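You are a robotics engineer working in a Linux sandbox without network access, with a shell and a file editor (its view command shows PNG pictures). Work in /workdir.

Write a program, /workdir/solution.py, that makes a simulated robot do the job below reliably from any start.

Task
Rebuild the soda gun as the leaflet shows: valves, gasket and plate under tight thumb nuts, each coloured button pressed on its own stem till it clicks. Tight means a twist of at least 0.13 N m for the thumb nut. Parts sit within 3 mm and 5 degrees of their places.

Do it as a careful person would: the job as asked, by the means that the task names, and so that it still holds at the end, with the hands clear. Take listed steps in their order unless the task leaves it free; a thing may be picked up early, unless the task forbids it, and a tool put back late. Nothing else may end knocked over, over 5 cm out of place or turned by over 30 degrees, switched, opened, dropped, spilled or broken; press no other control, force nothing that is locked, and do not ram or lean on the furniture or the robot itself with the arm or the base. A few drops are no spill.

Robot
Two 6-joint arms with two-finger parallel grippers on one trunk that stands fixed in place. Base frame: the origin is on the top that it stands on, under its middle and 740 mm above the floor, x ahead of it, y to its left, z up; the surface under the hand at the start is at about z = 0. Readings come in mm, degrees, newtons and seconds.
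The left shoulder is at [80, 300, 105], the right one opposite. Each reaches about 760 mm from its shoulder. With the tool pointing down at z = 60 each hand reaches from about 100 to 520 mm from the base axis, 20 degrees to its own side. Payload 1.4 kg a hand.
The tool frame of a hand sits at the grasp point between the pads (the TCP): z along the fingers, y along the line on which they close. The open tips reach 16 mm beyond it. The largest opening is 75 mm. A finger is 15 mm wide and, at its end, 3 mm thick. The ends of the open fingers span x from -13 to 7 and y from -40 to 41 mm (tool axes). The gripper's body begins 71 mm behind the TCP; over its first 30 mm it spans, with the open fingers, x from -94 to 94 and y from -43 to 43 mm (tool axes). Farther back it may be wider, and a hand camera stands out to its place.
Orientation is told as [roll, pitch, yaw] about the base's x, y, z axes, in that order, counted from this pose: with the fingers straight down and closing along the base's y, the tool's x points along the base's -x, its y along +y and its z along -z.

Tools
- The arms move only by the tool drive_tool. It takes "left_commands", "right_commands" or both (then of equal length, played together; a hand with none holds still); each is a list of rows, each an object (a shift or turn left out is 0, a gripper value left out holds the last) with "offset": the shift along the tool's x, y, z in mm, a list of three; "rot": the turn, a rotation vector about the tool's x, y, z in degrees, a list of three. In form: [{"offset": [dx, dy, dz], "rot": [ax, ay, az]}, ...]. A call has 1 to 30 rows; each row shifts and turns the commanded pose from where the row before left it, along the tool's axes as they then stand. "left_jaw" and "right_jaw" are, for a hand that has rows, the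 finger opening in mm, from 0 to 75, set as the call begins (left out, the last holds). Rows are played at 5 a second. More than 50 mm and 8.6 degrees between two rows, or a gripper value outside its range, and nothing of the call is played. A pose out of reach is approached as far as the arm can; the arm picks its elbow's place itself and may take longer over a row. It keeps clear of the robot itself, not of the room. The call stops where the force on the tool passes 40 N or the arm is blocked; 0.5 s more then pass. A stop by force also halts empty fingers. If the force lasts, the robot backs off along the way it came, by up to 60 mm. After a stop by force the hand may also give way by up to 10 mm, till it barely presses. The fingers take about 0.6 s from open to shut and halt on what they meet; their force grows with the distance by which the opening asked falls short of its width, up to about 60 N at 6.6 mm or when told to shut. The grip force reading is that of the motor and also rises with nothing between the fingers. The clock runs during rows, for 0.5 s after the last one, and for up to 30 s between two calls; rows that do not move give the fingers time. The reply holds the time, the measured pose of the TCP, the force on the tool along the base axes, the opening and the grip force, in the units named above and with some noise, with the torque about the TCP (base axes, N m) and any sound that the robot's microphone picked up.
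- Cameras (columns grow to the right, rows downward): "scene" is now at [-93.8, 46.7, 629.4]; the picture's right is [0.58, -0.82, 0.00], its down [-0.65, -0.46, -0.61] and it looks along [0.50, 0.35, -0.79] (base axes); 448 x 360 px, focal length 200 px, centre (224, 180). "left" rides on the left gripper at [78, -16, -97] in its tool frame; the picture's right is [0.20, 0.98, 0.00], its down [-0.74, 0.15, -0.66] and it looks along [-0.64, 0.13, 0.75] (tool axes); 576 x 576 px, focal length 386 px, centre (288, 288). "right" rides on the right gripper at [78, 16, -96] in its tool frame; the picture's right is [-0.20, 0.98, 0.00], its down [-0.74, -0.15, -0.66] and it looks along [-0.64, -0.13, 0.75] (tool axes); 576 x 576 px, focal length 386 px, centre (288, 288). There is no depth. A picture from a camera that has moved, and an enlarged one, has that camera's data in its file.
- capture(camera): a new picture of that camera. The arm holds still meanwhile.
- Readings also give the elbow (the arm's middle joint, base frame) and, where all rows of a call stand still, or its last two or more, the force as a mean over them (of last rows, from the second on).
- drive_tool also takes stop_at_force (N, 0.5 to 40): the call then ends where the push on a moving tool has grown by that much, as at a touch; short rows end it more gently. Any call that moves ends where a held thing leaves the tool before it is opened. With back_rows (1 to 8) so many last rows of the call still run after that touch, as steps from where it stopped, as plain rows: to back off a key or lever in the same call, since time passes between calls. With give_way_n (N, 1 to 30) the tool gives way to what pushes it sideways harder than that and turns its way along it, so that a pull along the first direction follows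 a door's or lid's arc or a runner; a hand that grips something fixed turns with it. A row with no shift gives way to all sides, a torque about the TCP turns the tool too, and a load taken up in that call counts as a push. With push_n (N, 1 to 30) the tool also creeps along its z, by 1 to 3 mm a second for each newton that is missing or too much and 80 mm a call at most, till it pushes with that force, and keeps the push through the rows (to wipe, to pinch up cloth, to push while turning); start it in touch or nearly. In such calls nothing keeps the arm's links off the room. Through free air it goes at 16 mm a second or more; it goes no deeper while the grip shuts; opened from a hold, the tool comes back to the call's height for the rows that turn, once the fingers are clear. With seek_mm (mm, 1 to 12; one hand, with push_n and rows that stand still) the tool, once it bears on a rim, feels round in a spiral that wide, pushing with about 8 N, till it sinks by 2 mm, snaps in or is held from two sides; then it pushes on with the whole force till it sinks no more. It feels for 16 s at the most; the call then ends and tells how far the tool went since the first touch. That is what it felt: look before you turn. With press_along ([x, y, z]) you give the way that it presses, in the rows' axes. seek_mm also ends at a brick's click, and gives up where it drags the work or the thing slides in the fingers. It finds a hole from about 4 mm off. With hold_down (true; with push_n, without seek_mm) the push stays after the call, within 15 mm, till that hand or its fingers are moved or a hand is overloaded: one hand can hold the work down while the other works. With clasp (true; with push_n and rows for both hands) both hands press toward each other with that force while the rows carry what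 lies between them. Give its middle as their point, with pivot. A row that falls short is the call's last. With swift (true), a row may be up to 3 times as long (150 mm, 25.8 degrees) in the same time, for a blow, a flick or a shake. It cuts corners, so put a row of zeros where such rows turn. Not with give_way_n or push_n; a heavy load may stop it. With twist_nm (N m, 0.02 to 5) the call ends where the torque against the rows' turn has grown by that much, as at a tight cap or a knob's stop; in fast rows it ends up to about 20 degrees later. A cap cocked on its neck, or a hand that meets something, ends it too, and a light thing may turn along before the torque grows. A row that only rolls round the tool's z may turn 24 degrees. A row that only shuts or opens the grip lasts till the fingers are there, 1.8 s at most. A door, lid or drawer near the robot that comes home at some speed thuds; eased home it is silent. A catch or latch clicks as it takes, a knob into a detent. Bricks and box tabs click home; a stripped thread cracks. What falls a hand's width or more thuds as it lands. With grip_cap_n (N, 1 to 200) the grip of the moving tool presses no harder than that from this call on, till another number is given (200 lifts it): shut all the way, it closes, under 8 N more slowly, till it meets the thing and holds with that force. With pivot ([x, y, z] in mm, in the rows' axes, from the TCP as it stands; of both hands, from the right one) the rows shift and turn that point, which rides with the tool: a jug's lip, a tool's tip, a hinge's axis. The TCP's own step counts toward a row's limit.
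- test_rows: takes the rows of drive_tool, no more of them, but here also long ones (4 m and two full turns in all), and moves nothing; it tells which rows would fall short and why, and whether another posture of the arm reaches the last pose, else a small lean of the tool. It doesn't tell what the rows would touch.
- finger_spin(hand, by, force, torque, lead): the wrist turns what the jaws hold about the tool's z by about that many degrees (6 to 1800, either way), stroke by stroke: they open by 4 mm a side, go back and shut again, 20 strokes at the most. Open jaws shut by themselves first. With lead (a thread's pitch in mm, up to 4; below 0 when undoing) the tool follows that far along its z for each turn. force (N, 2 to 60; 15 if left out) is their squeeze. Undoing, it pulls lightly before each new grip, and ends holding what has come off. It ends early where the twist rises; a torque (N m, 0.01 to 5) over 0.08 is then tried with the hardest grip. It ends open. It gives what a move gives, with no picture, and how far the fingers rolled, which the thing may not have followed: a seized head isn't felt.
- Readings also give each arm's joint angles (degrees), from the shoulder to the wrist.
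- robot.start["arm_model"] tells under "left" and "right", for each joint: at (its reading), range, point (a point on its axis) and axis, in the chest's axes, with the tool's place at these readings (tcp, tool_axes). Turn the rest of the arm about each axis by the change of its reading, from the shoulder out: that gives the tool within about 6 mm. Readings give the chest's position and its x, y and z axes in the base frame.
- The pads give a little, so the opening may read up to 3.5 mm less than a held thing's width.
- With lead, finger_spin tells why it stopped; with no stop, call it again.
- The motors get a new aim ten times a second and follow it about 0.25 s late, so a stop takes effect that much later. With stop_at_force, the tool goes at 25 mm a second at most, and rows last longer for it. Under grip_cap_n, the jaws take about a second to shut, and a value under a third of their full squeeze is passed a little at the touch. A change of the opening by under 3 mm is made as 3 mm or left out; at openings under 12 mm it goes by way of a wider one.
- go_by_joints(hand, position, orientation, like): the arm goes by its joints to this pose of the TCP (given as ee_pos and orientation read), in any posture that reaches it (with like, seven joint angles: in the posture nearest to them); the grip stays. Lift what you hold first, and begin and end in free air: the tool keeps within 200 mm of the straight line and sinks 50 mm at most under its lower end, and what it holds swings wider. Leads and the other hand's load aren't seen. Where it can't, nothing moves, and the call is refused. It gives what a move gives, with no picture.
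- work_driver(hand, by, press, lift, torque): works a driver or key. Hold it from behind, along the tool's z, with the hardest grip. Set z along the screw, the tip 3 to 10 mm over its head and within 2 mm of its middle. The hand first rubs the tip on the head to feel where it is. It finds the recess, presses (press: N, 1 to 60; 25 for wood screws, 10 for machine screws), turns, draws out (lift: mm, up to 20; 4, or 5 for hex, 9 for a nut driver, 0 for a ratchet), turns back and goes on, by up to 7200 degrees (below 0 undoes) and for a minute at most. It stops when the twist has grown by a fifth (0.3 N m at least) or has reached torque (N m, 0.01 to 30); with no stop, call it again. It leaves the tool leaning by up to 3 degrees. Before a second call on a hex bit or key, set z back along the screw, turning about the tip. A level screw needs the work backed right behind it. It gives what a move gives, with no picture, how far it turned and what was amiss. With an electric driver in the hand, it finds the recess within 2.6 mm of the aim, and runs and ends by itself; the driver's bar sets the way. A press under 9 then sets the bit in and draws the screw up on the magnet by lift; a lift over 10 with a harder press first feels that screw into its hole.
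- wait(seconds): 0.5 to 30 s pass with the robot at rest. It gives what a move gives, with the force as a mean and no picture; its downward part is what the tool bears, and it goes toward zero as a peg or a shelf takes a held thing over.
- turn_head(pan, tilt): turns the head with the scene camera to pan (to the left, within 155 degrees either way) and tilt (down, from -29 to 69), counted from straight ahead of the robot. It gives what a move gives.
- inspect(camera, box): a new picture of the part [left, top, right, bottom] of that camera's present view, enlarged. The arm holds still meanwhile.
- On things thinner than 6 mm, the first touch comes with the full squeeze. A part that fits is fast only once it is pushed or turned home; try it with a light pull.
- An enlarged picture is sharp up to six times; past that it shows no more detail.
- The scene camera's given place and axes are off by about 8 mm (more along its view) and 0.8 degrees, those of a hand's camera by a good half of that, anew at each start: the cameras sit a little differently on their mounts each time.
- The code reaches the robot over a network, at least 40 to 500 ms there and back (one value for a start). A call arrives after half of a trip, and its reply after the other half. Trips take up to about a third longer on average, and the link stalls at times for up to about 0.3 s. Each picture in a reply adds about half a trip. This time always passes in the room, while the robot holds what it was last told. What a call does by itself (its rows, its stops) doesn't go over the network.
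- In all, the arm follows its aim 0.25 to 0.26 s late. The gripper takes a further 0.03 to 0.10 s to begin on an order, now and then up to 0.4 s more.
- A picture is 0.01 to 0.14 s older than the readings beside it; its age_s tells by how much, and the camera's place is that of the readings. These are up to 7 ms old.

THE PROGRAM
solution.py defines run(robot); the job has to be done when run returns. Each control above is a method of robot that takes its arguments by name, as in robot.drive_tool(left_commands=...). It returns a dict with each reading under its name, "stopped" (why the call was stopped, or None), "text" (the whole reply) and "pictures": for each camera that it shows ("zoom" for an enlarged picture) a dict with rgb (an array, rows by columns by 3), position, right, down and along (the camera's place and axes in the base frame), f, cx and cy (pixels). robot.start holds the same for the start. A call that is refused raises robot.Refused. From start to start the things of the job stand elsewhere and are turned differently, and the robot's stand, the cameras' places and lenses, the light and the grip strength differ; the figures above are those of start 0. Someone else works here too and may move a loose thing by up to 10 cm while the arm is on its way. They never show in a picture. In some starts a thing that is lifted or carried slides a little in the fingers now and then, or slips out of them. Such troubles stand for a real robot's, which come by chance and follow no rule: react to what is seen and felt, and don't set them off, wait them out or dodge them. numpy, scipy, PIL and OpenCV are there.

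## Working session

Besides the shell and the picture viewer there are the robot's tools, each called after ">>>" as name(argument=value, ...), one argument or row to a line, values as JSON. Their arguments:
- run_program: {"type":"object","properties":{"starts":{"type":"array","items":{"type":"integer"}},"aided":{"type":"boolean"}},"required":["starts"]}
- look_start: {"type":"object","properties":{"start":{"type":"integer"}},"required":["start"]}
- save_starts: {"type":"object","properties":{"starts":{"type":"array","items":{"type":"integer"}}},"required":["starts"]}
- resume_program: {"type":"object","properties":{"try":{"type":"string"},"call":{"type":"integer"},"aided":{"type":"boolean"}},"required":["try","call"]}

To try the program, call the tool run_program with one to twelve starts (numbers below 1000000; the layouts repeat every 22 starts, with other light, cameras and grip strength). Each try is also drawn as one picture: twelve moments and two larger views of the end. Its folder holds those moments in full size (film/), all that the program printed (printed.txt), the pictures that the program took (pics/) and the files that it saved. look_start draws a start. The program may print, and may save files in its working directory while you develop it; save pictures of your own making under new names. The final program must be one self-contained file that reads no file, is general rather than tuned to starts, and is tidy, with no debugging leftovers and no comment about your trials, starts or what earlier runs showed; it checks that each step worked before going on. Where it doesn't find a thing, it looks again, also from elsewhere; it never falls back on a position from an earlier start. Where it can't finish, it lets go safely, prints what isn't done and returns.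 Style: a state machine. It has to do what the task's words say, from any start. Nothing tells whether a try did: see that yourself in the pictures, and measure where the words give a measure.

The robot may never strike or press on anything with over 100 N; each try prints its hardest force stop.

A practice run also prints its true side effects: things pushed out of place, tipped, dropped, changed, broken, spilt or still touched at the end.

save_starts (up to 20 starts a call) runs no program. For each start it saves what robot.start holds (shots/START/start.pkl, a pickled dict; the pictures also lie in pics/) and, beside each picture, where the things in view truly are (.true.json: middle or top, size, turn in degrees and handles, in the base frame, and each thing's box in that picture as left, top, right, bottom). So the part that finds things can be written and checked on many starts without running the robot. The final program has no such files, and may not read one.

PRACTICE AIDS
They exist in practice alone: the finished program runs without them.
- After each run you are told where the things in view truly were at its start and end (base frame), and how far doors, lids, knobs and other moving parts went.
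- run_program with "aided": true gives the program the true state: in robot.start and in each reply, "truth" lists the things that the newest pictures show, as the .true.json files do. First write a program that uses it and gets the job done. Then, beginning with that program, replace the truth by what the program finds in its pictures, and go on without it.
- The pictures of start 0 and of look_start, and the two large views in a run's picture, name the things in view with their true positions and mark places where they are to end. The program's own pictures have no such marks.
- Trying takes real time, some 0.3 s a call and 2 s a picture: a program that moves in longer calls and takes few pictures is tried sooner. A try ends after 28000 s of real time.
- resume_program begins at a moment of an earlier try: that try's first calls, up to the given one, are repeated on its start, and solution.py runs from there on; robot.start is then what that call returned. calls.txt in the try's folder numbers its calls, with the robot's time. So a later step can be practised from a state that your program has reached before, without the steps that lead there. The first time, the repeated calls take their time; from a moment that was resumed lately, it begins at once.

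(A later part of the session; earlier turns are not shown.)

>>> run_program(
  starts=[0],
  aided=true,
)

```text
start 0: the program ran to its end; ended at 13 s after 17 calls; force stops 0; side effects: none; picture: runs/003_start0/film.png
truly, at the start (base frame, mm): valve spool middle [417.0, 306.0, 19.0], turned 62.0 degrees; valve spool middle [502.0, 554.0, 19.0], turned 111.0 degrees; valve spool middle [485.0, 513.0, 19.0], turned -64.0 degrees; gun gasket middle [475.0, 329.0, 13.0], turned -89.0 degrees; button plate middle [458.0, 100.0, 14.0], turned -87.0 degrees; thumb nut middle [218.0, 182.0, 10.0], turned 172.0 degrees; bar torch middle [398.0, -389.0, 54.0], turned -30.0 degrees; snuffer lid middle [475.0, -245.0, 35.0], turned -90.0 degrees; serving slate middle [360.0, -225.0, 9.0], turned -90.0 degrees; gasket rest middle [475.0, 329.0, 6.0], turned -89.0 degrees; brass chimney middle [255.0, -255.0, 14.0], turned -90.0 degrees; valve holder middle [370.0, 495.0, 9.0], turned -90.0 degrees; rim seal middle [255.0, -155.0, 6.0], turned -90.0 degrees; soda gun leaflet middle [632.0, 274.0, 133.0], turned -90.0 degrees; smoke top middle [475.0, -105.0, 18.0], turned -90.0 degrees; plate rest middle [458.0, 100.0, 6.0], turned -87.0 degrees
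truly, at the end (base frame, mm): valve spool middle [412.0, 589.0, 19.0], turned -168.0 degrees; valve spool middle [502.0, 554.0, 19.0], turned 111.0 degrees; valve spool middle [485.0, 513.0, 19.0], turned -64.0 degrees; gun gasket middle [475.0, 329.0, 13.0], turned -89.0 degrees; button plate middle [458.0, 100.0, 14.0], turned -87.0 degrees; thumb nut middle [233.0, 289.0, 10.0], turned 61.0 degrees; thumb nut middle [218.0, 182.0, 10.0], turned 172.0 degrees; brown button middle [182.0, 113.0, 7.0], turned 54.0 degrees; orange button middle [471.0, 570.0, 7.0], turned -172.0 degrees; valve holder middle [370.0, 495.0, 9.0], turned -90.0 degrees; bar torch middle [398.0, -389.0, 54.0], turned -30.0 degrees; snuffer lid middle [475.0, -245.0, 35.0], turned -90.0 degrees; serving slate middle [360.0, -225.0, 9.0], turned -90.0 degrees; brass chimney middle [255.0, -255.0, 14.0], turned -90.0 degrees; rim seal middle [255.0, -155.0, 6.0], turned -90.0 degrees; smoke top middle [475.0, -105.0, 18.0], turned -90.0 degrees
3, -296.6, 118.2]
right_orientation: [0.3, 2.1, 0.1]
right_ft_force: [1.0, 0.5, -0.1]
right_wrist_torque: [-0.05, 0.01, 0.02]
right_opening: 75.0
right_gripper_force: 0.0
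right_joint angles: [0.4, 26.6, 0.0, 73.7, 81.9, 89.7, 0.3]
right_elbow: [197.9, -299.0, 341.0]
left joints allow a turn about the tool's z of: [130.0, -110.0]
chest position: [-0.0, -0.1, 104.9]
chest axes: [[1.0, 0.0, 0.0], [0.0, 1.0, 0.0], [0.0, 0.0, 1.0]]
head pan, tilt: [35.2, 52.5]
dict_keys(['stopped', 'text', 'time', 'left_ee_pos', 'left_orientation', 'left_ft_force', 'left_wrist_torque', 'left_opening', 'left_gripper_force', 'left_joint angles', 'left_elbow', 'right_ee_pos', 'right_orientation', 'right_ft_force', 'right_wrist_torque', 'right_opening', 'right_gripper_force', 'right_joint angles', 'right_elbow', "left joints allow a turn about the tool's z of", 'chest position', 'chest axes', 'head pan, tilt', 'truth', 'pictures']) []
GO [200. 550. 220.] [0, 0, 60]
time: 8.1
left_ee_pos: [326.0, 547.1, 63.4]
left_orientation: [-29.7, -16.0, 64.0]
left_ft_force: [-1.5, -5.2, -0.8]
left_wrist_torque: [0.04, 0.01, 0.02]
left_opening: 75.0
left_gripper_force: 0.0
left_joint angles: [-55.9, 13.0, 0.0, 109.0, 37.9, 62.8, 8.7]
left_elbow: [103.9, 366.0, 362.0]
right_ee_pos: [397.1, -296.3, 118.1]
right_orientation: [0.3, 2.1, 0.2]
right_ft_force: [-0.8, -0.2, -0.1]
right_wrist_torque: [-0.02, -0.03, -0.04]
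right_opening: 75.0
right_gripper_force: 0.0
right_joint angles: [0.5, 26.6, 0.0, 73.6, 81.9, 89.7, 0.3]
right_elbow: [197.9, -299.0, 341.0]
left joints allow a turn about the tool's z of: [130.0, -110.0]
chest position: [-0.0, -0.1, 104.9]
chest axes: [[1.0, 0.0001, 0.0], [-0.0001, 1.0, 0.0], [0.0, 0.0, 1.0]]
head pan, tilt: [35.2, 52.5]
dict_keys(['stopped', 'text', 'time', 'left_ee_pos', 'left_orientation', 'left_ft_force', 'left_wrist_torque', 'left_opening', 'left_gripper_force', 'left_joint angles', 'left_elbow', 'right_ee_pos', 'right_orientation', 'right_ft_force', 'right_wrist_torque', 'right_opening', 'right_gripper_force', 'right_joint angles', 'right_elbow', "left joints allow a turn about the tool's z of", 'chest position', 'chest axes', 'head pan, tilt', 'truth', 'pictures']) []
3.27 times; it has an f, cx and cy of its own
{'position': array([-69.1,  33. , 656.9]), 'right': array([ 0.3423, -0.9396,  0.    ]), 'down': array([-0.5385, -0.1962, -0.8195]), 'along': array([ 0.77  ,  0.2805, -0.5731]), 'f': 653.2, 'cx': 220.7, 'cy': 180.0, 'age_s': 0.049, 'rgb': (360, 448, 3)}
```

```bash
cd /workdir; ls runs/003_start0 runs/003_start0/*/; cat runs/003_start0/calls.txt; grep -v -E "^(right|chest|head|dict_keys)" runs/003_start0/printed.txt | cut -c1-1500 | head -90
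```

```text
runs/003_start0:
calls.txt
film
film.png
pics
printed.txt
solution.py

runs/003_start0/film/:
00_0s.png
01_0s.png
02_6s.png
03_6s.png
04_6s.png
05_6s.png
06_10s.png
07_10s.png
08_10s.png
09_10s.png
10_13s.png
11_13s.png

runs/003_start0/pics/:
000_left.json
000_left.png
000_right.json
000_right.png
000_scene.json
000_scene.png
002_left.json
002_left.png
004_left.json
004_left.png
006_left.json
006_left.png
009_left.json
009_left.png
011_left.json
011_left.png
013_scene.json
013_scene.png
014_zoom.json
014_zoom.png
015_zoom.json
015_zoom.png
016_zoom.json
016_zoom.png
017_zoom.json
017_zoom.png
018_zoom.json
018_zoom.png
1 1.1 s drive_tool
2 1.4 s capture
3 2.5 s drive_tool
4 2.8 s capture
5 3.9 s drive_tool
6 4.2 s capture
7 6.3 s drive_tool
8 6.6 s capture
9 8.1 s drive_tool
10 8.4 s capture
11 10.1 s turn_head
12 10.3 s capture
13 10.8 s inspect
14 11.2 s inspect
15 11.6 s inspect
16 12.0 s inspect
17 12.4 s inspect
GO [380. 300. 220.] [0, 0, 0]
time: 1.1
left_ee_pos: [389.9, 296.8, 149.4]
left_orientation: [-0.1, 1.3, -0.1]
left_ft_force: [-1.3, -0.4, -0.7]
left_wrist_torque: [-0.02, -0.02, -0.02]
left_opening: 75.0
left_gripper_force: 0.0
left_joint angles: [0.4, 24.8, 0.0, 68.9, 87.6, 89.9, 0.4]
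left_elbow: [191.1, 298.9, 345.1]
left hand out of reach, approached as far as the arm can: row 2 (row 2: joint 4 at its end (1 is at the shoulder); short by 32.0 mm and 0.0 degrees)
left joints allow a turn about the tool's z of: [120.0, -120.0]
taken
[{"name": "valve spool", "centre": [417.0, 306.0, 19.0], "size": [10.0, 10.0, 37.0], "yaw": 62.0, "tilt": 0, "foot_top_z": [0.0, 37.0]}, {"name": "valve spool", "centre": [502.0, 554.0, 19.0], "size": [10.0, 10.0, 37.0], "yaw": 111.0, "tilt": 0, "foot_top_z": [0.0, 37.0]}, {"name": "valve spool", "centre": [485.0, 513.0, 19.0], "size": [10.0, 10.0, 37.0], "yaw": -64.0, "tilt": 0, "foot_top_z": [0.0, 37.0]}, {"name": "gun gasket", "centre": [475.0, 329.0, 13.0], "size": [178.0, 57.0, 2.0], "yaw": -89.0, "tilt": 0, "foot_top_z": [12.0, 15.0]}, {"name": "button plate", "centre": [458.0, 100.0, 14.0], "size": [178.0, 57.0, 4.0], "yaw": -87.0, "tilt": 0, "foot_top_z": [12.0, 16.0]}, {"name": "thumb nut", "centre": [218.0, 182.0, 10.0], "size": [21.0, 21.0, 20.0], "yaw": 172.0, "tilt": 0, "foot_top_z": [0.0, 20.0]}, {"name": "orange button", "centre": [471.0, 570.0, 7.0], "size": [15.0, 15.0, 14.0], "yaw": -172.0, "tilt": 0, "foot_top_z": [0.0, 14.0]}, {"name": "bar torch", "centre": [398.0, -389.0, 54.0], "size": [50.0, 33.0, 108.0], "yaw": -30.0, "tilt": 0, "foot_top_z": [0.0, 108.0]}, {"name": "snuffer lid", "centre": [475.0, -245.0, 35.0], "size": [51.0, 51.0, 70.0], "yaw": -90.0, "tilt": 0, "foot_top_z": [0.0, 70.0]}, {"name": "serving slate", "centre": [360.0, -225.0, 9.0], "size": [180.0, 105.0, 18.0], "yaw": -90.0, "tilt": 0, "foot_top_z": [0.0, 18.0]}, {"name": "gasket rest", "centre": [475.0, 329.0, 6.0], "size": [130.0, 60.0, 12.0], "yaw": -89.0, "tilt": 0, "foot_top_z":
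GO [330. 300. 260.] [0, 20, 0]
time: 2.5
left_ee_pos: [388.3, 296.7, 150.8]
left_orientation: [-0.1, 1.3, -0.1]
left_ft_force: [-5.6, -0.4, -3.5]
left_wrist_torque: [0.02, -0.04, 0.0]
left_opening: 75.0
left_gripper_force: 0.1
left_joint angles: [0.5, 24.6, 0.0, 69.0, 87.8, 89.9, 0.4]
left_elbow: [190.0, 299.0, 345.0]
left hand out of reach, approached as far as the arm can: row 1 (row 1: joint 4 at its end (1 is at the shoulder); short by 20.0 mm and 6.0 degrees)
left joints allow a turn about the tool's z of: [120.0, -120.0]
GO [300. 300. 260.] [0, 35, 0]
time: 3.9
left_ee_pos: [387.8, 297.1, 149.8]
left_orientation: [-0.1, 1.4, -0.1]
left_ft_force: [2.2, 0.3, 0.0]
left_wrist_torque: [0.0, 0.01, -0.05]
left_opening: 75.0
left_gripper_force: 0.1
left_joint angles: [0.4, 24.5, 0.0, 69.3, 87.6, 89.9, 0.4]
left_elbow: [189.0, 298.9, 344.9]
left hand out of reach, approached as far as the arm can: row 1 (row 1: joint 4 at its end (1 is at the shoulder); short by 14.0 mm and 7.0 degrees)
left joints allow a turn about the tool's z of: [120.0, -120.0]
GO [250. 450. 220.] [0, 10, 40]
time: 6.3
left_ee_pos: [369.1, 448.9, 90.7]
left_orientation: [-21.6, -15.7, 41.0]
left_ft_force: [0.3, -0.8, 0.7]
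left_wrist_torque: [-0.02, 0.08, 0.03]
left_opening: 75.0
left_gripper_force: 0.0
left_joint angles: [-36.0, 9.1, 0.0, 104.6, 48.7, 69.8, 5.1]
left_elbow: [110.0, 336.0, 366.0]
left joints allow a turn about the tool's z of: [130.0, -110.0]
GO [200. 550. 220.] [0, 0, 60]
time: 8.1
left_ee_pos: [326.0, 547.1, 63.4]
left_orientation: [-29.7, -16.0, 64.0]
left_ft_force: [-1.5, -5.2, -0.8]
left_wrist_torque: [0.04, 0.01, 0.02]
left_opening: 75.0
left_gripper_force: 0.0
left_joint angles: [-55.9, 13.0, 0.0, 109.0, 37.9, 62.8, 8.7]
left_elbow: [103.9, 366.0, 362.0]
left joints allow a turn about the tool's z of: [130.0, -110.0]
3.27 times; it has an f, cx and cy of its own
{'position': array([-69.1,  33. , 656.9]), 'right': array([ 0.3423, -0.9396,  0.    ]), 'down': array([-0.5385, -0.1962, -0.8195]), 'along': array([ 0.77  ,  0.2805, -0.5731]), 'f': 653.2, 'cx': 220.7, 'cy': 180.0, 'age_s': 0.049, 'rgb': (360, 448, 3)}
```

View /workdir/runs/003_start0/film.png

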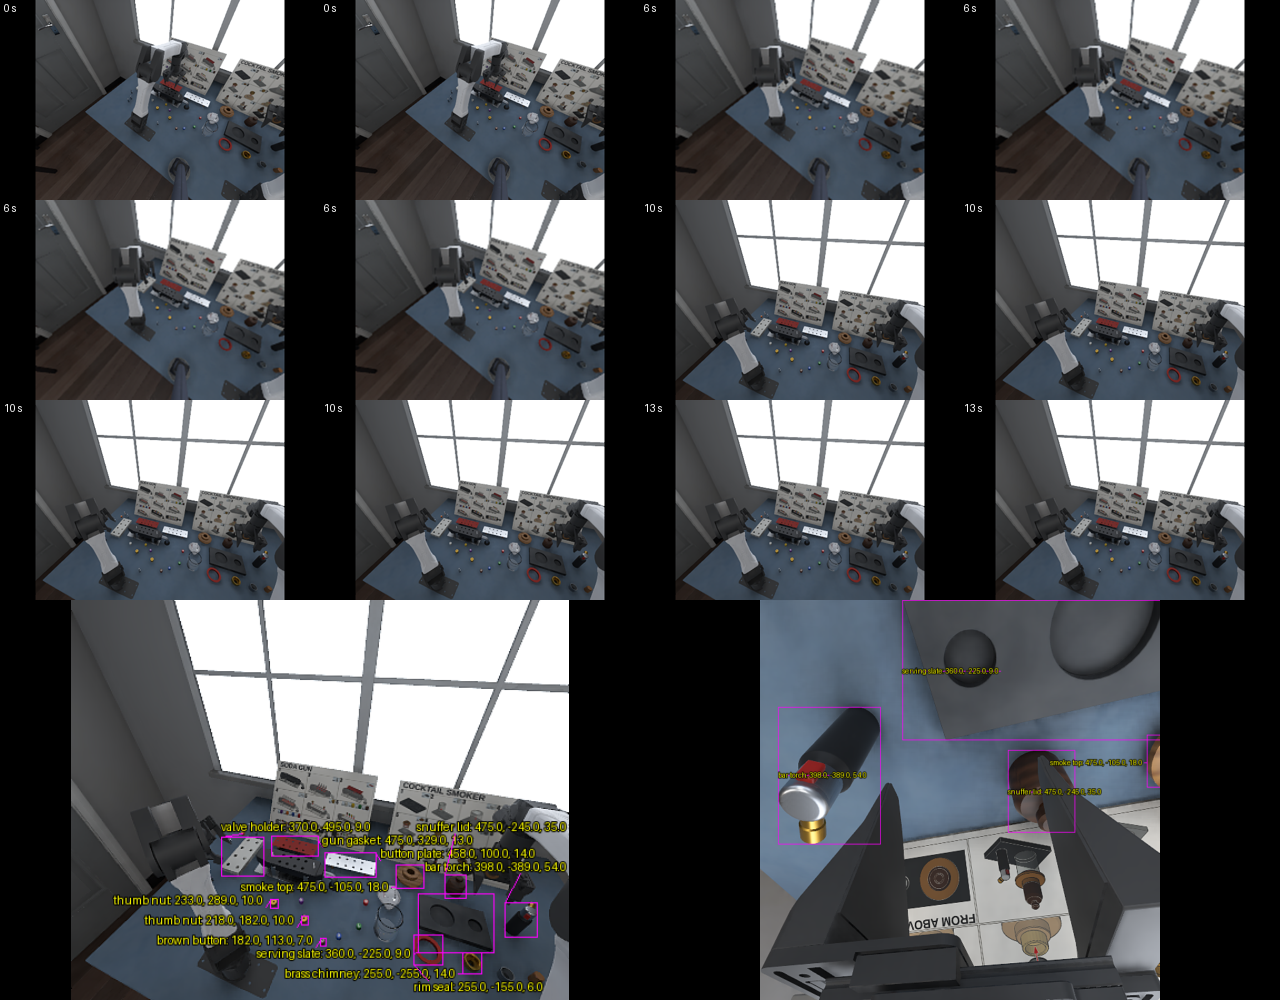

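```bash
cd /workdir; python3 -c "
import cv2,numpy as np
d='runs/003_start0/pics/'
ims=[cv2.imread(d+f'{i:03d}_zoom.png') for i in (15,17,16,18)]
print([i.shape for i in ims])
a=np.vstack([np.hstack(ims[:2]),np.hstack(ims[2:])])
cv2.imwrite('out/leaf.png',cv2.resize(a,None,fx=1.8,fy=1.8,interpolation=cv2.INTER_CUBIC))
"
```

```text
[(360, 448, 3), (360, 448, 3), (360, 448, 3), (360, 448, 3)]
```

View /workdir/out/leaf.png

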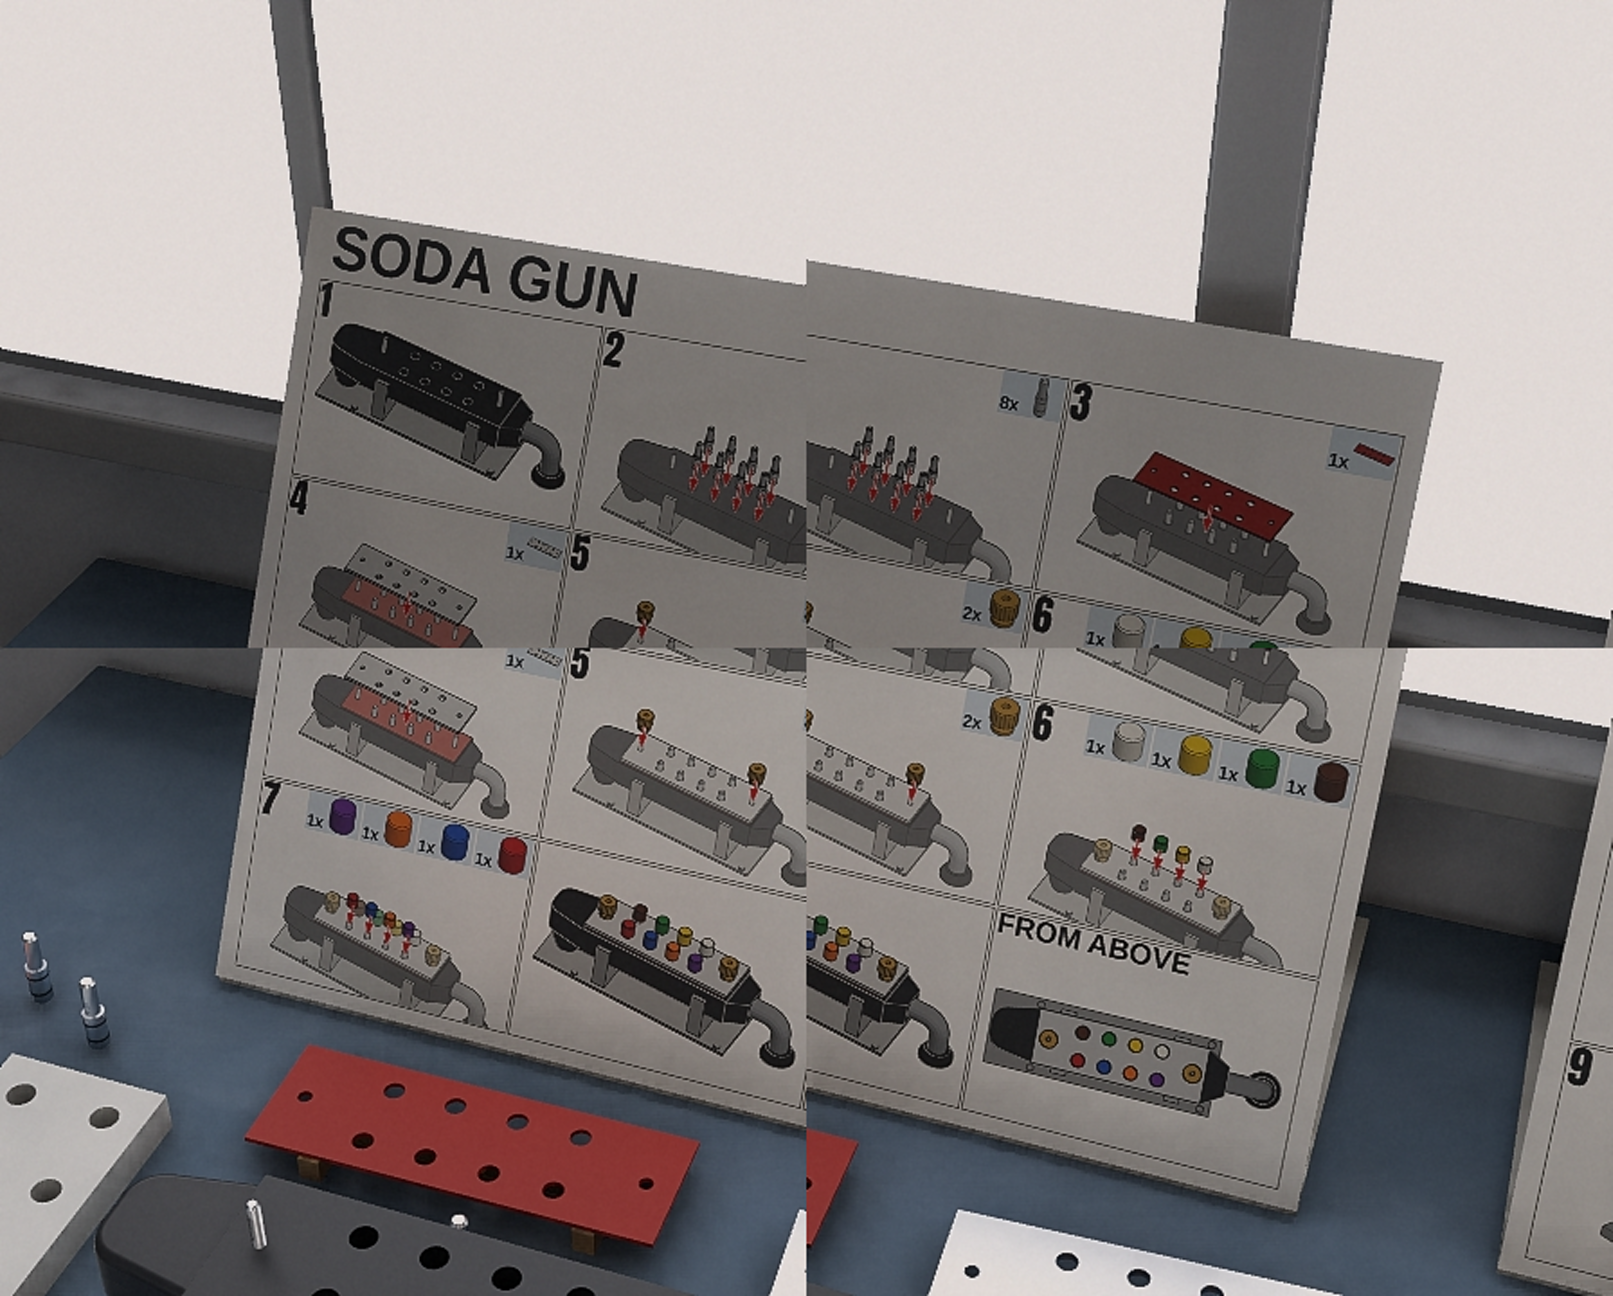

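```bash
cd /workdir; cat > dev/kin.py <<'E'
import numpy as np, pickle
from scipy.spatial.transform import Rotation as Rot
R0=np.diag([-1.,1,-1])
def rpy(o): return Rot.from_euler('xyz',o,degrees=True).as_matrix()@R0
def rv(v): return Rot.from_rotvec(v,degrees=True).as_matrix()
class Kin:
    def __init__(s,start,hand='left'):
        m=start['arm_model'][hand]; I=[0,1,3,4,5,6]
        c=np.array(start['chest position'])
        s.q0=np.array(m['at'])[I]; s.rng=np.array(m['range'])[I]
        s.pt=np.array(m['point'])[I]+c; s.ax=np.array(m['axis'])[I]; s.ax/=np.linalg.norm(s.ax,axis=1)[:,None]
        s.p0=np.array(m['tcp'])+c; s.R0=Rot.from_matrix(np.array(m['tool_axes']).T).as_matrix()
    def fk(s,q,jac=False):
        R=np.eye(3);t=np.zeros(3);A=[];P=[]
        for i in range(6):
            A.append(R@s.ax[i]);P.append(R@s.pt[i]+t)
            Ri=rv(s.ax[i]*(q[i]-s.q0[i])); t=t+R@(s.pt[i]-Ri@s.pt[i]); R=R@Ri
        p=R@s.p0+t
        if jac:
            A=np.array(A);P=np.array(P)
            return p,R@s.R0,np.vstack([np.cross(A,p-P).T*np.pi/180,A.T]),P
        return p,R@s.R0
    def ik(s,p,R,q=None):
        if q is None:
            az=np.degrees(np.arctan2(p[1]-s.pt[0][1],p[0]-s.pt[0][0])); q=np.array([az*s.ax[0][2],26,90,60,90,0.])
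        q=np.array(q,float)
        for i in range(60):
            pp,RR,J,_=s.fk(q,True)
            e=np.r_[p-pp,Rot.from_matrix(R@RR.T).as_rotvec(degrees=True)]
            if np.abs(e).max()<1e-3: break
            dq=np.linalg.solve(J.T@J+1e-3*np.eye(6),J.T@e); q+=dq*min(1,15/np.abs(dq).max())
        return q,np.abs(e).max()<0.01 and np.all(q>=s.rng[:,0]) and np.all(q<=s.rng[:,1])
if __name__=='__main__':
    d=pickle.load(open('shots/0/start.pkl','rb'));k=Kin(d)
    print(k.fk([-55.9, 13.0,109.0, 37.9, 62.8, 8.7])[0],'vs 326.0, 547.1, 63.4')
    for pitch in (0,-10,-20,10):
        print('pitch',pitch)
        for r in (60,80,100,130,160,200,240,280,320,360,400,440,480,500,520,540,560):
            zs=[z for z in range(0,330,5) if k.ik(np.array([60+r,300,z]),rpy([0,pitch,0]))[1]]
            print('  r',r,(min(zs),max(zs)) if zs else None,k.ik(np.array([60+r,300,25]),rpy([0,pitch,0]))[0].round(0))
E
python3 dev/kin.py
```

```text
[325.9258812  546.54860965  62.74499498] vs 326.0, 547.1, 63.4
pitch 0
  r 60 (0, 120) [ -0. -38. 153.  66.  90.  -0.]
  r 80 (0, 135) [ -0. -32. 150.  62.  90.  -0.]
  r 100 (0, 145) [ -0. -26. 148.  59.  90.  -0.]
  r 130 (0, 160) [ -0. -18. 143.  55.  90.  -0.]
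  r 160 (0, 170) [ -0. -10. 137.  53.  90.  -0.]
  r 200 (0, 175) [ -0.  -1. 129.  52.  90.  -0.]
  r 240 (0, 175) [ -0.   7. 120.  52.  90.  -0.]
  r 280 (0, 170) [ -0.  15. 110.  54.  90.  -0.]
  r 320 (0, 160) [-0. 24. 99. 57. 90. -0.]
  r 360 (0, 140) [-0. 32. 86. 62. 90. -0.]
  r 400 (0, 110) [-0. 41. 71. 68. 90. -0.]
  r 440 (0, 65) [-0. 53. 50. 77. 90. -0.]
  r 480 None [-0. 79. -0. 99. 90. -0.]
  r 500 None [-0. 79. -0. 97. 90. -0.]
  r 520 None [-0. 79. -0. 94. 90. -0.]
  r 540 None [-0. 79.  0. 92. 90. -0.]
  r 560 None [-0. 80.  0. 89. 90. -0.]
pitch -10
  r 60 (0, 130) [ -0. -53. 155.  67.  90.  -0.]
  r 80 (0, 150) [ -0. -46. 154.  62.  90.  -0.]
  r 100 (0, 165) [ -0. -39. 152.  57.  90.  -0.]
  r 130 (0, 185) [ -0. -30. 149.  52.  90.  -0.]
  r 160 (0, 200) [ -0. -22. 144.  47.  90.  -0.]
  r 200 (0, 210) [ -0. -11. 137.  44.  90.  -0.]
  r 240 (0, 215) [ -0.  -2. 129.  43.  90.  -0.]
  r 280 (0, 215) [ -0.   6. 120.  43.  90.  -0.]
  r 320 (0, 205) [ -0.  15. 110.  45.  90.  -0.]
  r 360 (0, 195) [-0. 23. 99. 48. 90. -0.]
  r 400 (0, 170) [-0. 31. 87. 52. 90. -0.]
  r 440 (0, 140) [-0. 41. 71. 58. 90. -0.]
  r 480 (0, 85) [-0. 52. 50. 67. 90. -0.]
  r 500 (0, 45) [-0. 62. 33. 75. 90. -0.]
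  r 520 None [-0. 78. -0. 90. 90. -0.]
  r 540 None [-0. 79.  0. 87. 90. -0.]
  r 560 None [-0. 79. -0. 84. 90. -0.]
pitch -20
  r 60 (0, 145) [ -0. -68. 158.  71.  90.  -0.]
  r 80 (0, 170) [ -0. -61. 157.  64.  90.  -0.]
  r 100 (0, 190) [ -0. -54. 156.  57.  90.  -0.]
  r 130 (0, 215) [ -0. -43. 154.  49.  90.  -0.]
  r 160 (0, 230) [ -0. -34. 151.  43.  90.  -0.]
  r 200 (0, 245) [ -0. -22. 145.  37.  90.  -0.]
  r 240 (0, 255) [ -0. -12. 138.  33.  90.  -0.]
  r 280 (0, 260) [ -0.  -2. 130.  32.  90.  -0.]
  r 320 (0, 255) [ -0.   6. 121.  32.  90.  -0.]
  r 360 (0, 245) [ -0.  14. 111.  34.  90.  -0.]
  r 400 (0, 225) [ -0.  22. 100.  37.  90.  -0.]
  r 440 (0, 200) [-0. 31. 88. 41. 90. -0.]
  r 480 (0, 160) [-0. 40. 73. 47. 90. -0.]
  r 500 (0, 135) [-0. 45. 64. 51. 90. -0.]
  r 520 (0, 100) [-0. 52. 53. 56. 90. -0.]
  r 540 (0, 55) [-0. 60. 37. 63. 90. -0.]
  r 560 None [-0. 78.  1. 79. 90. -0.]
pitch 10
  r 60 (0, 115) [ -0. -25. 150.  65.  90.  -0.]
  r 80 (0, 125) [ -0. -19. 146.  63.  90.  -0.]
  r 100 (0, 130) [ -0. -14. 143.  61.  90.  -0.]
  r 130 (0, 140) [ -0.  -7. 137.  60.  90.  -0.]
  r 160 (0, 145) [ -0.   0. 131.  59.  90.  -0.]
  r 200 (0, 145) [ -0.   9. 122.  60.  90.  -0.]
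  r 240 (0, 140) [ -0.  17. 112.  62.  90.  -0.]
  r 280 (0, 130) [ -0.  25. 100.  65.  90.  -0.]
  r 320 (0, 110) [-0. 33. 88. 70. 90. -0.]
  r 360 (0, 80) [-0. 42. 72. 76. 90. -0.]
  r 400 (0, 35) [-0. 54. 52. 85. 90. -0.]
  r 440 None [ -0.  80.   0. 108.  90.  -0.]
  r 480 None [ -0.  80.  -0. 104.  90.  -0.]
  r 500 None [ -0.  80.   0. 101.  90.  -0.]
  r 520 None [-0. 80.  0. 99. 90. -0.]
  r 540 None [-0. 80. -0. 97. 90. -0.]
  r 560 None [-0. 80. -0. 94. 90. -0.]
```

```bash
cd /workdir; cat > dev/head.py <<'E'
import numpy as np, pickle, json, cv2
from scipy.spatial.transform import Rotation as Rot
R0=np.diag([-1.,1,-1])
def rpy(o): return Rot.from_euler('xyz',o,degrees=True).as_matrix()@R0
def rv(v): return Rot.from_rotvec(v,degrees=True).as_matrix()
def ori(pitch,yaw): return rpy([0,pitch,yaw])
def proj(c,P):
    d=np.array(P,float)-c['position'];z=d@c['along'];return np.stack([c['cx']+c['f']*(d@c['right'])/z,c['cy']+c['f']*(d@c['down'])/z],-1)
class H:
    def __init__(s,robot):
        s.robot=robot; s.r=robot.start; s.p=np.array(s.r['left_ee_pos']); s.R=rpy(s.r['left_orientation']); s.log=[]; s.pics=[]
    def note(s,tag,r):
        s.r=r
        s.log.append((tag,s.p.copy(),s.R.copy(),{k:v for k,v in r.items() if k!='pictures'}))
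        extra=[l for l in r['text'].split('\n') if not l.startswith(('left_','right_','time','chest','head','left joints allow'))]
        print(tag,r['time'],'cmd',s.p.round(1),'got',r['left_ee_pos'],r['left_orientation'],'q',r['left_joint angles'],'F',r['left_ft_force'],'T',r['left_wrist_torque'],'jaw',r['left_opening'],r['left_gripper_force'],r['stopped'],extra)
        return r
    def go(s,p,R=None,step=40,still=0,tag='go',**k):
        p=np.array(p,float);R=s.R if R is None else R
        v=Rot.from_matrix(s.R.T@R).as_rotvec(degrees=True)
        n=int(max(1,np.ceil(np.linalg.norm(p-s.p)/step),np.ceil(np.linalg.norm(v)/8)))
        rows=[];Rc=s.R
        for i in range(n):
            rows.append({'offset':list(map(float,Rc.T@((p-s.p)/n))),'rot':list(map(float,v/n))})
            Rc=Rc@rv(v/n)
        rows+=[{'offset':[0,0,0]}]*still
        r=s.robot.drive_tool(left_commands=rows,**k)
        s.p,s.R=p,R
        return s.note(tag,r)
    def cap(s,cam='left',tag=''):
        r=s.robot.capture(camera=cam); s.pics.append((tag,cam,r)); s.last=r['pictures'][cam]; return s.last
    def zoom(s,box,cam='left',tag=''):
        r=s.robot.inspect(camera=cam,box=[int(b) for b in box]); s.pics.append((tag,cam+'z',r)); return r['pictures']['zoom']
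    def save(s):
        pickle.dump({'log':s.log,'pics':s.pics,'start':s.robot.start},open('data.pkl','wb'))
E
cat > dev/e1.py <<'E'
def run(robot):
    h=H(robot)
    h.go([380,300,140],ori(0,0)); h.cap()
    for i in range(3): h.go(h.p,tag='still')
    h.go([340,300,140]); h.cap()
    h.go([340,300,160]); h.cap()
    h.go([330,240,150]); h.cap()
    h.go([330,360,150]); h.cap()
    h.go([330,330,150],ori(0,45)); h.cap()
    h.go([350,320,150],ori(0,90)); h.cap()
    h.go([400,320,135],ori(0,90)); h.cap()
    h.go([330,300,150],ori(0,0)); 
    h.go([330,250,150],ori(0,-45)); h.cap()
    h.go([350,250,150],ori(0,-90)); h.cap()
    robot.turn_head(pan=25,tilt=45)
    c=h.cap('scene'); u,v=proj(c,h.p+[0,0,50]); h.zoom([u-45,v-36,u+45,v+36],'scene')
    h.go([260,300,150],ori(0,0)); h.cap()
    h.go([260,200,120],ori(0,0)); h.cap()
    u,v=proj(c,h.p+[0,0,50]); h.zoom([u-45,v-36,u+45,v+36],'scene')
    h.go([340,300,140]);
    for ax in range(3):
        for sg in (1,-1,1):
            for i in range(5):
                d=np.zeros(3); d[ax]=sg*1.0
                h.go(h.p+d,tag='step')
    h.go([150,550,150],ori(0,70))
    h.go([-20,520,150],ori(0,110))
    c=h.cap('scene')
    for P in ([350,280,30],[200,200,0],[430,520,0],[200,450,0],[420,100,0]):
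        u,v=proj(c,P); h.zoom([u-37,v-30,u+37,v+30],'scene')
    h.save()
E
cat dev/head.py dev/e1.py > solution.py
```

```text
(no output)
```

>>> run_program(
  starts=[0],
  aided=true,
)

```text
start 0: the program ran to its end; ended at 87 s after 86 calls; force stops 0; side effects: none; picture: runs/004_start0/film.png
truly, at the start (base frame, mm): valve spool middle [417.0, 306.0, 19.0], turned 62.0 degrees; valve spool middle [502.0, 554.0, 19.0], turned 111.0 degrees; valve spool middle [485.0, 513.0, 19.0], turned -64.0 degrees; gun gasket middle [475.0, 329.0, 13.0], turned -89.0 degrees; button plate middle [458.0, 100.0, 14.0], turned -87.0 degrees; thumb nut middle [218.0, 182.0, 10.0], turned 172.0 degrees; bar torch middle [398.0, -389.0, 54.0], turned -30.0 degrees; snuffer lid middle [475.0, -245.0, 35.0], turned -90.0 degrees; serving slate middle [360.0, -225.0, 9.0], turned -90.0 degrees; gasket rest middle [475.0, 329.0, 6.0], turned -89.0 degrees; brass chimney middle [255.0, -255.0, 14.0], turned -90.0 degrees; valve holder middle [370.0, 495.0, 9.0], turned -90.0 degrees; rim seal middle [255.0, -155.0, 6.0], turned -90.0 degrees; soda gun leaflet middle [632.0, 274.0, 133.0], turned -90.0 degrees; smoke top middle [475.0, -105.0, 18.0], turned -90.0 degrees; plate rest middle [458.0, 100.0, 6.0], turned -87.0 degrees
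truly, at the end (base frame, mm): valve spool middle [502.0, 554.0, 19.0], turned 111.0 degrees; valve spool middle [485.0, 513.0, 19.0], turned -64.0 degrees; gun gasket middle [475.0, 329.0, 13.0], turned -89.0 degrees; button plate middle [458.0, 100.0, 14.0], turned -87.0 degrees; thumb nut middle [233.0, 289.0, 10.0], turned 61.0 degrees; thumb nut middle [218.0, 182.0, 10.0], turned 172.0 degrees; yellow button middle [295.0, 259.0, 7.0], turned 81.0 degrees; white button middle [271.0, 359.0, 7.0], turned -64.0 degrees; red button middle [332.0, 21.0, 7.0], turned 100.0 degrees; purple button middle [271.0, 214.0, 7.0], turned 10.0 degrees; bar torch middle [398.0, -389.0, 54.0], turned -30.0 degrees; snuffer lid middle [475.0, -245.0, 35.0], turned -90.0 degrees; serving slate middle [360.0, -225.0, 9.0], turned -90.0 degrees; brass chimney middle [255.0, -255.0, 14.0], turned -90.0 degrees; rim seal middle [255.0, -155.0, 6.0], turned -90.0 degrees; smoke top middle [475.0, -105.0, 18.0], turned -90.0 degrees
[345. 305. 144.] got [344.7, 304.5, 142.8] [0.0, 0.0, 0.0] q [-0.8, 12.6, 0.0, 86.5, 80.9, 90.0, -0.8] F [-0.9, 0.5, 0.3] T [0.01, -0.01, 0.02] jaw 75.0 0.0 None []
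step 69.8 cmd [345. 305. 145.] got [344.5, 305.0, 143.3] [0.0, 0.1, 0.0] q [-0.9, 12.6, 0.0, 86.4, 81.1, 90.0, -0.9] F [-4.1, -0.7, -2.2] T [-0.04, -0.04, 0.04] jaw 75.0 0.0 None []
step 70.8 cmd [345. 305. 144.] got [344.9, 304.7, 143.0] [0.0, 0.1, 0.0] q [-0.8, 12.6, 0.0, 86.4, 81.0, 90.0, -0.8] F [-3.0, -0.1, 0.0] T [0.0, 0.01, -0.01] jaw 75.0 0.0 None []
step 71.8 cmd [345. 305. 143.] got [344.8, 304.7, 143.1] [0.0, 0.1, 0.0] q [-0.8, 12.6, 0.0, 86.4, 81.0, 90.0, -0.8] F [-2.2, 0.7, -0.6] T [-0.05, -0.01, 0.01] jaw 75.0 0.2 None []
step 72.8 cmd [345. 305. 142.] got [345.6, 305.0, 142.9] [0.0, -0.2, 0.0] q [-0.8, 12.6, 0.0, 86.5, 80.7, 90.0, -0.8] F [0.5, 0.4, 0.6] T [0.0, 0.0, -0.01] jaw 75.0 0.0 None []
step 73.7 cmd [345. 305. 141.] got [345.6, 304.9, 142.9] [0.0, -0.2, 0.0] q [-0.8, 12.6, 0.0, 86.5, 80.8, 90.0, -0.8] F [0.2, -0.1, 0.9] T [0.04, 0.05, 0.03] jaw 75.0 0.1 None []
step 74.7 cmd [345. 305. 140.] got [345.0, 304.6, 140.5] [0.0, 0.0, 0.0] q [-0.8, 12.6, 0.0, 87.0, 80.4, 90.0, -0.8] F [0.8, -0.3, -0.1] T [0.02, 0.02, -0.03] jaw 75.0 0.0 None []
step 75.7 cmd [345. 305. 141.] got [344.8, 304.9, 140.6] [0.0, 0.0, 0.0] q [-0.8, 12.6, 0.0, 87.0, 80.4, 90.0, -0.9] F [-1.2, 0.1, -0.4] T [-0.01, -0.03, 0.0] jaw 75.0 0.1 None []
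step 76.7 cmd [345. 305. 142.] got [344.5, 304.7, 140.9] [0.0, 0.1, 0.0] q [-0.8, 12.6, 0.0, 87.0, 80.6, 90.0, -0.8] F [-0.4, 0.1, -0.2] T [0.01, 0.01, 0.03] jaw 75.0 0.0 None []
step 77.8 cmd [345. 305. 143.] got [344.5, 304.7, 140.9] [0.0, 0.1, 0.0] q [-0.8, 12.6, 0.0, 87.0, 80.6, 90.0, -0.8] F [0.0, -0.6, -1.8] T [0.02, 0.0, -0.02] jaw 75.0 0.1 None []
step 78.8 cmd [345. 305. 144.] got [344.5, 304.7, 141.9] [0.0, 0.2, 0.0] q [-0.8, 12.6, 0.0, 86.7, 80.8, 90.0, -0.8] F [0.1, -1.3, -0.1] T [0.01, 0.04, 0.01] jaw 75.0 0.0 None []
step 79.8 cmd [345. 305. 145.] got [344.5, 305.1, 143.5] [0.0, 0.1, 0.0] q [-0.9, 12.6, 0.0, 86.3, 81.1, 90.0, -0.9] F [0.1, 0.2, 0.1] T [-0.04, 0.0, 0.02] jaw 75.0 0.1 None []
go 82.4 cmd [150. 550. 150.] got [148.9, 549.9, 148.6] [-0.1, -0.1, 70.0] q [-70.4, 8.2, 0.0, 90.3, 81.4, 89.9, -0.4] F [-0.2, -4.8, -2.6] T [0.07, 0.06, -0.01] jaw 75.0 0.1 None []
go 84.2 cmd [-20. 520. 150.] got [-18.1, 519.3, 148.6] [-0.1, -0.1, 110.0] q [-109.7, 1.1, 0.0, 98.1, 80.7, 89.9, 0.2] F [0.6, -2.5, -1.4] T [0.01, 0.01, 0.07] jaw 75.0 0.0 None []
```

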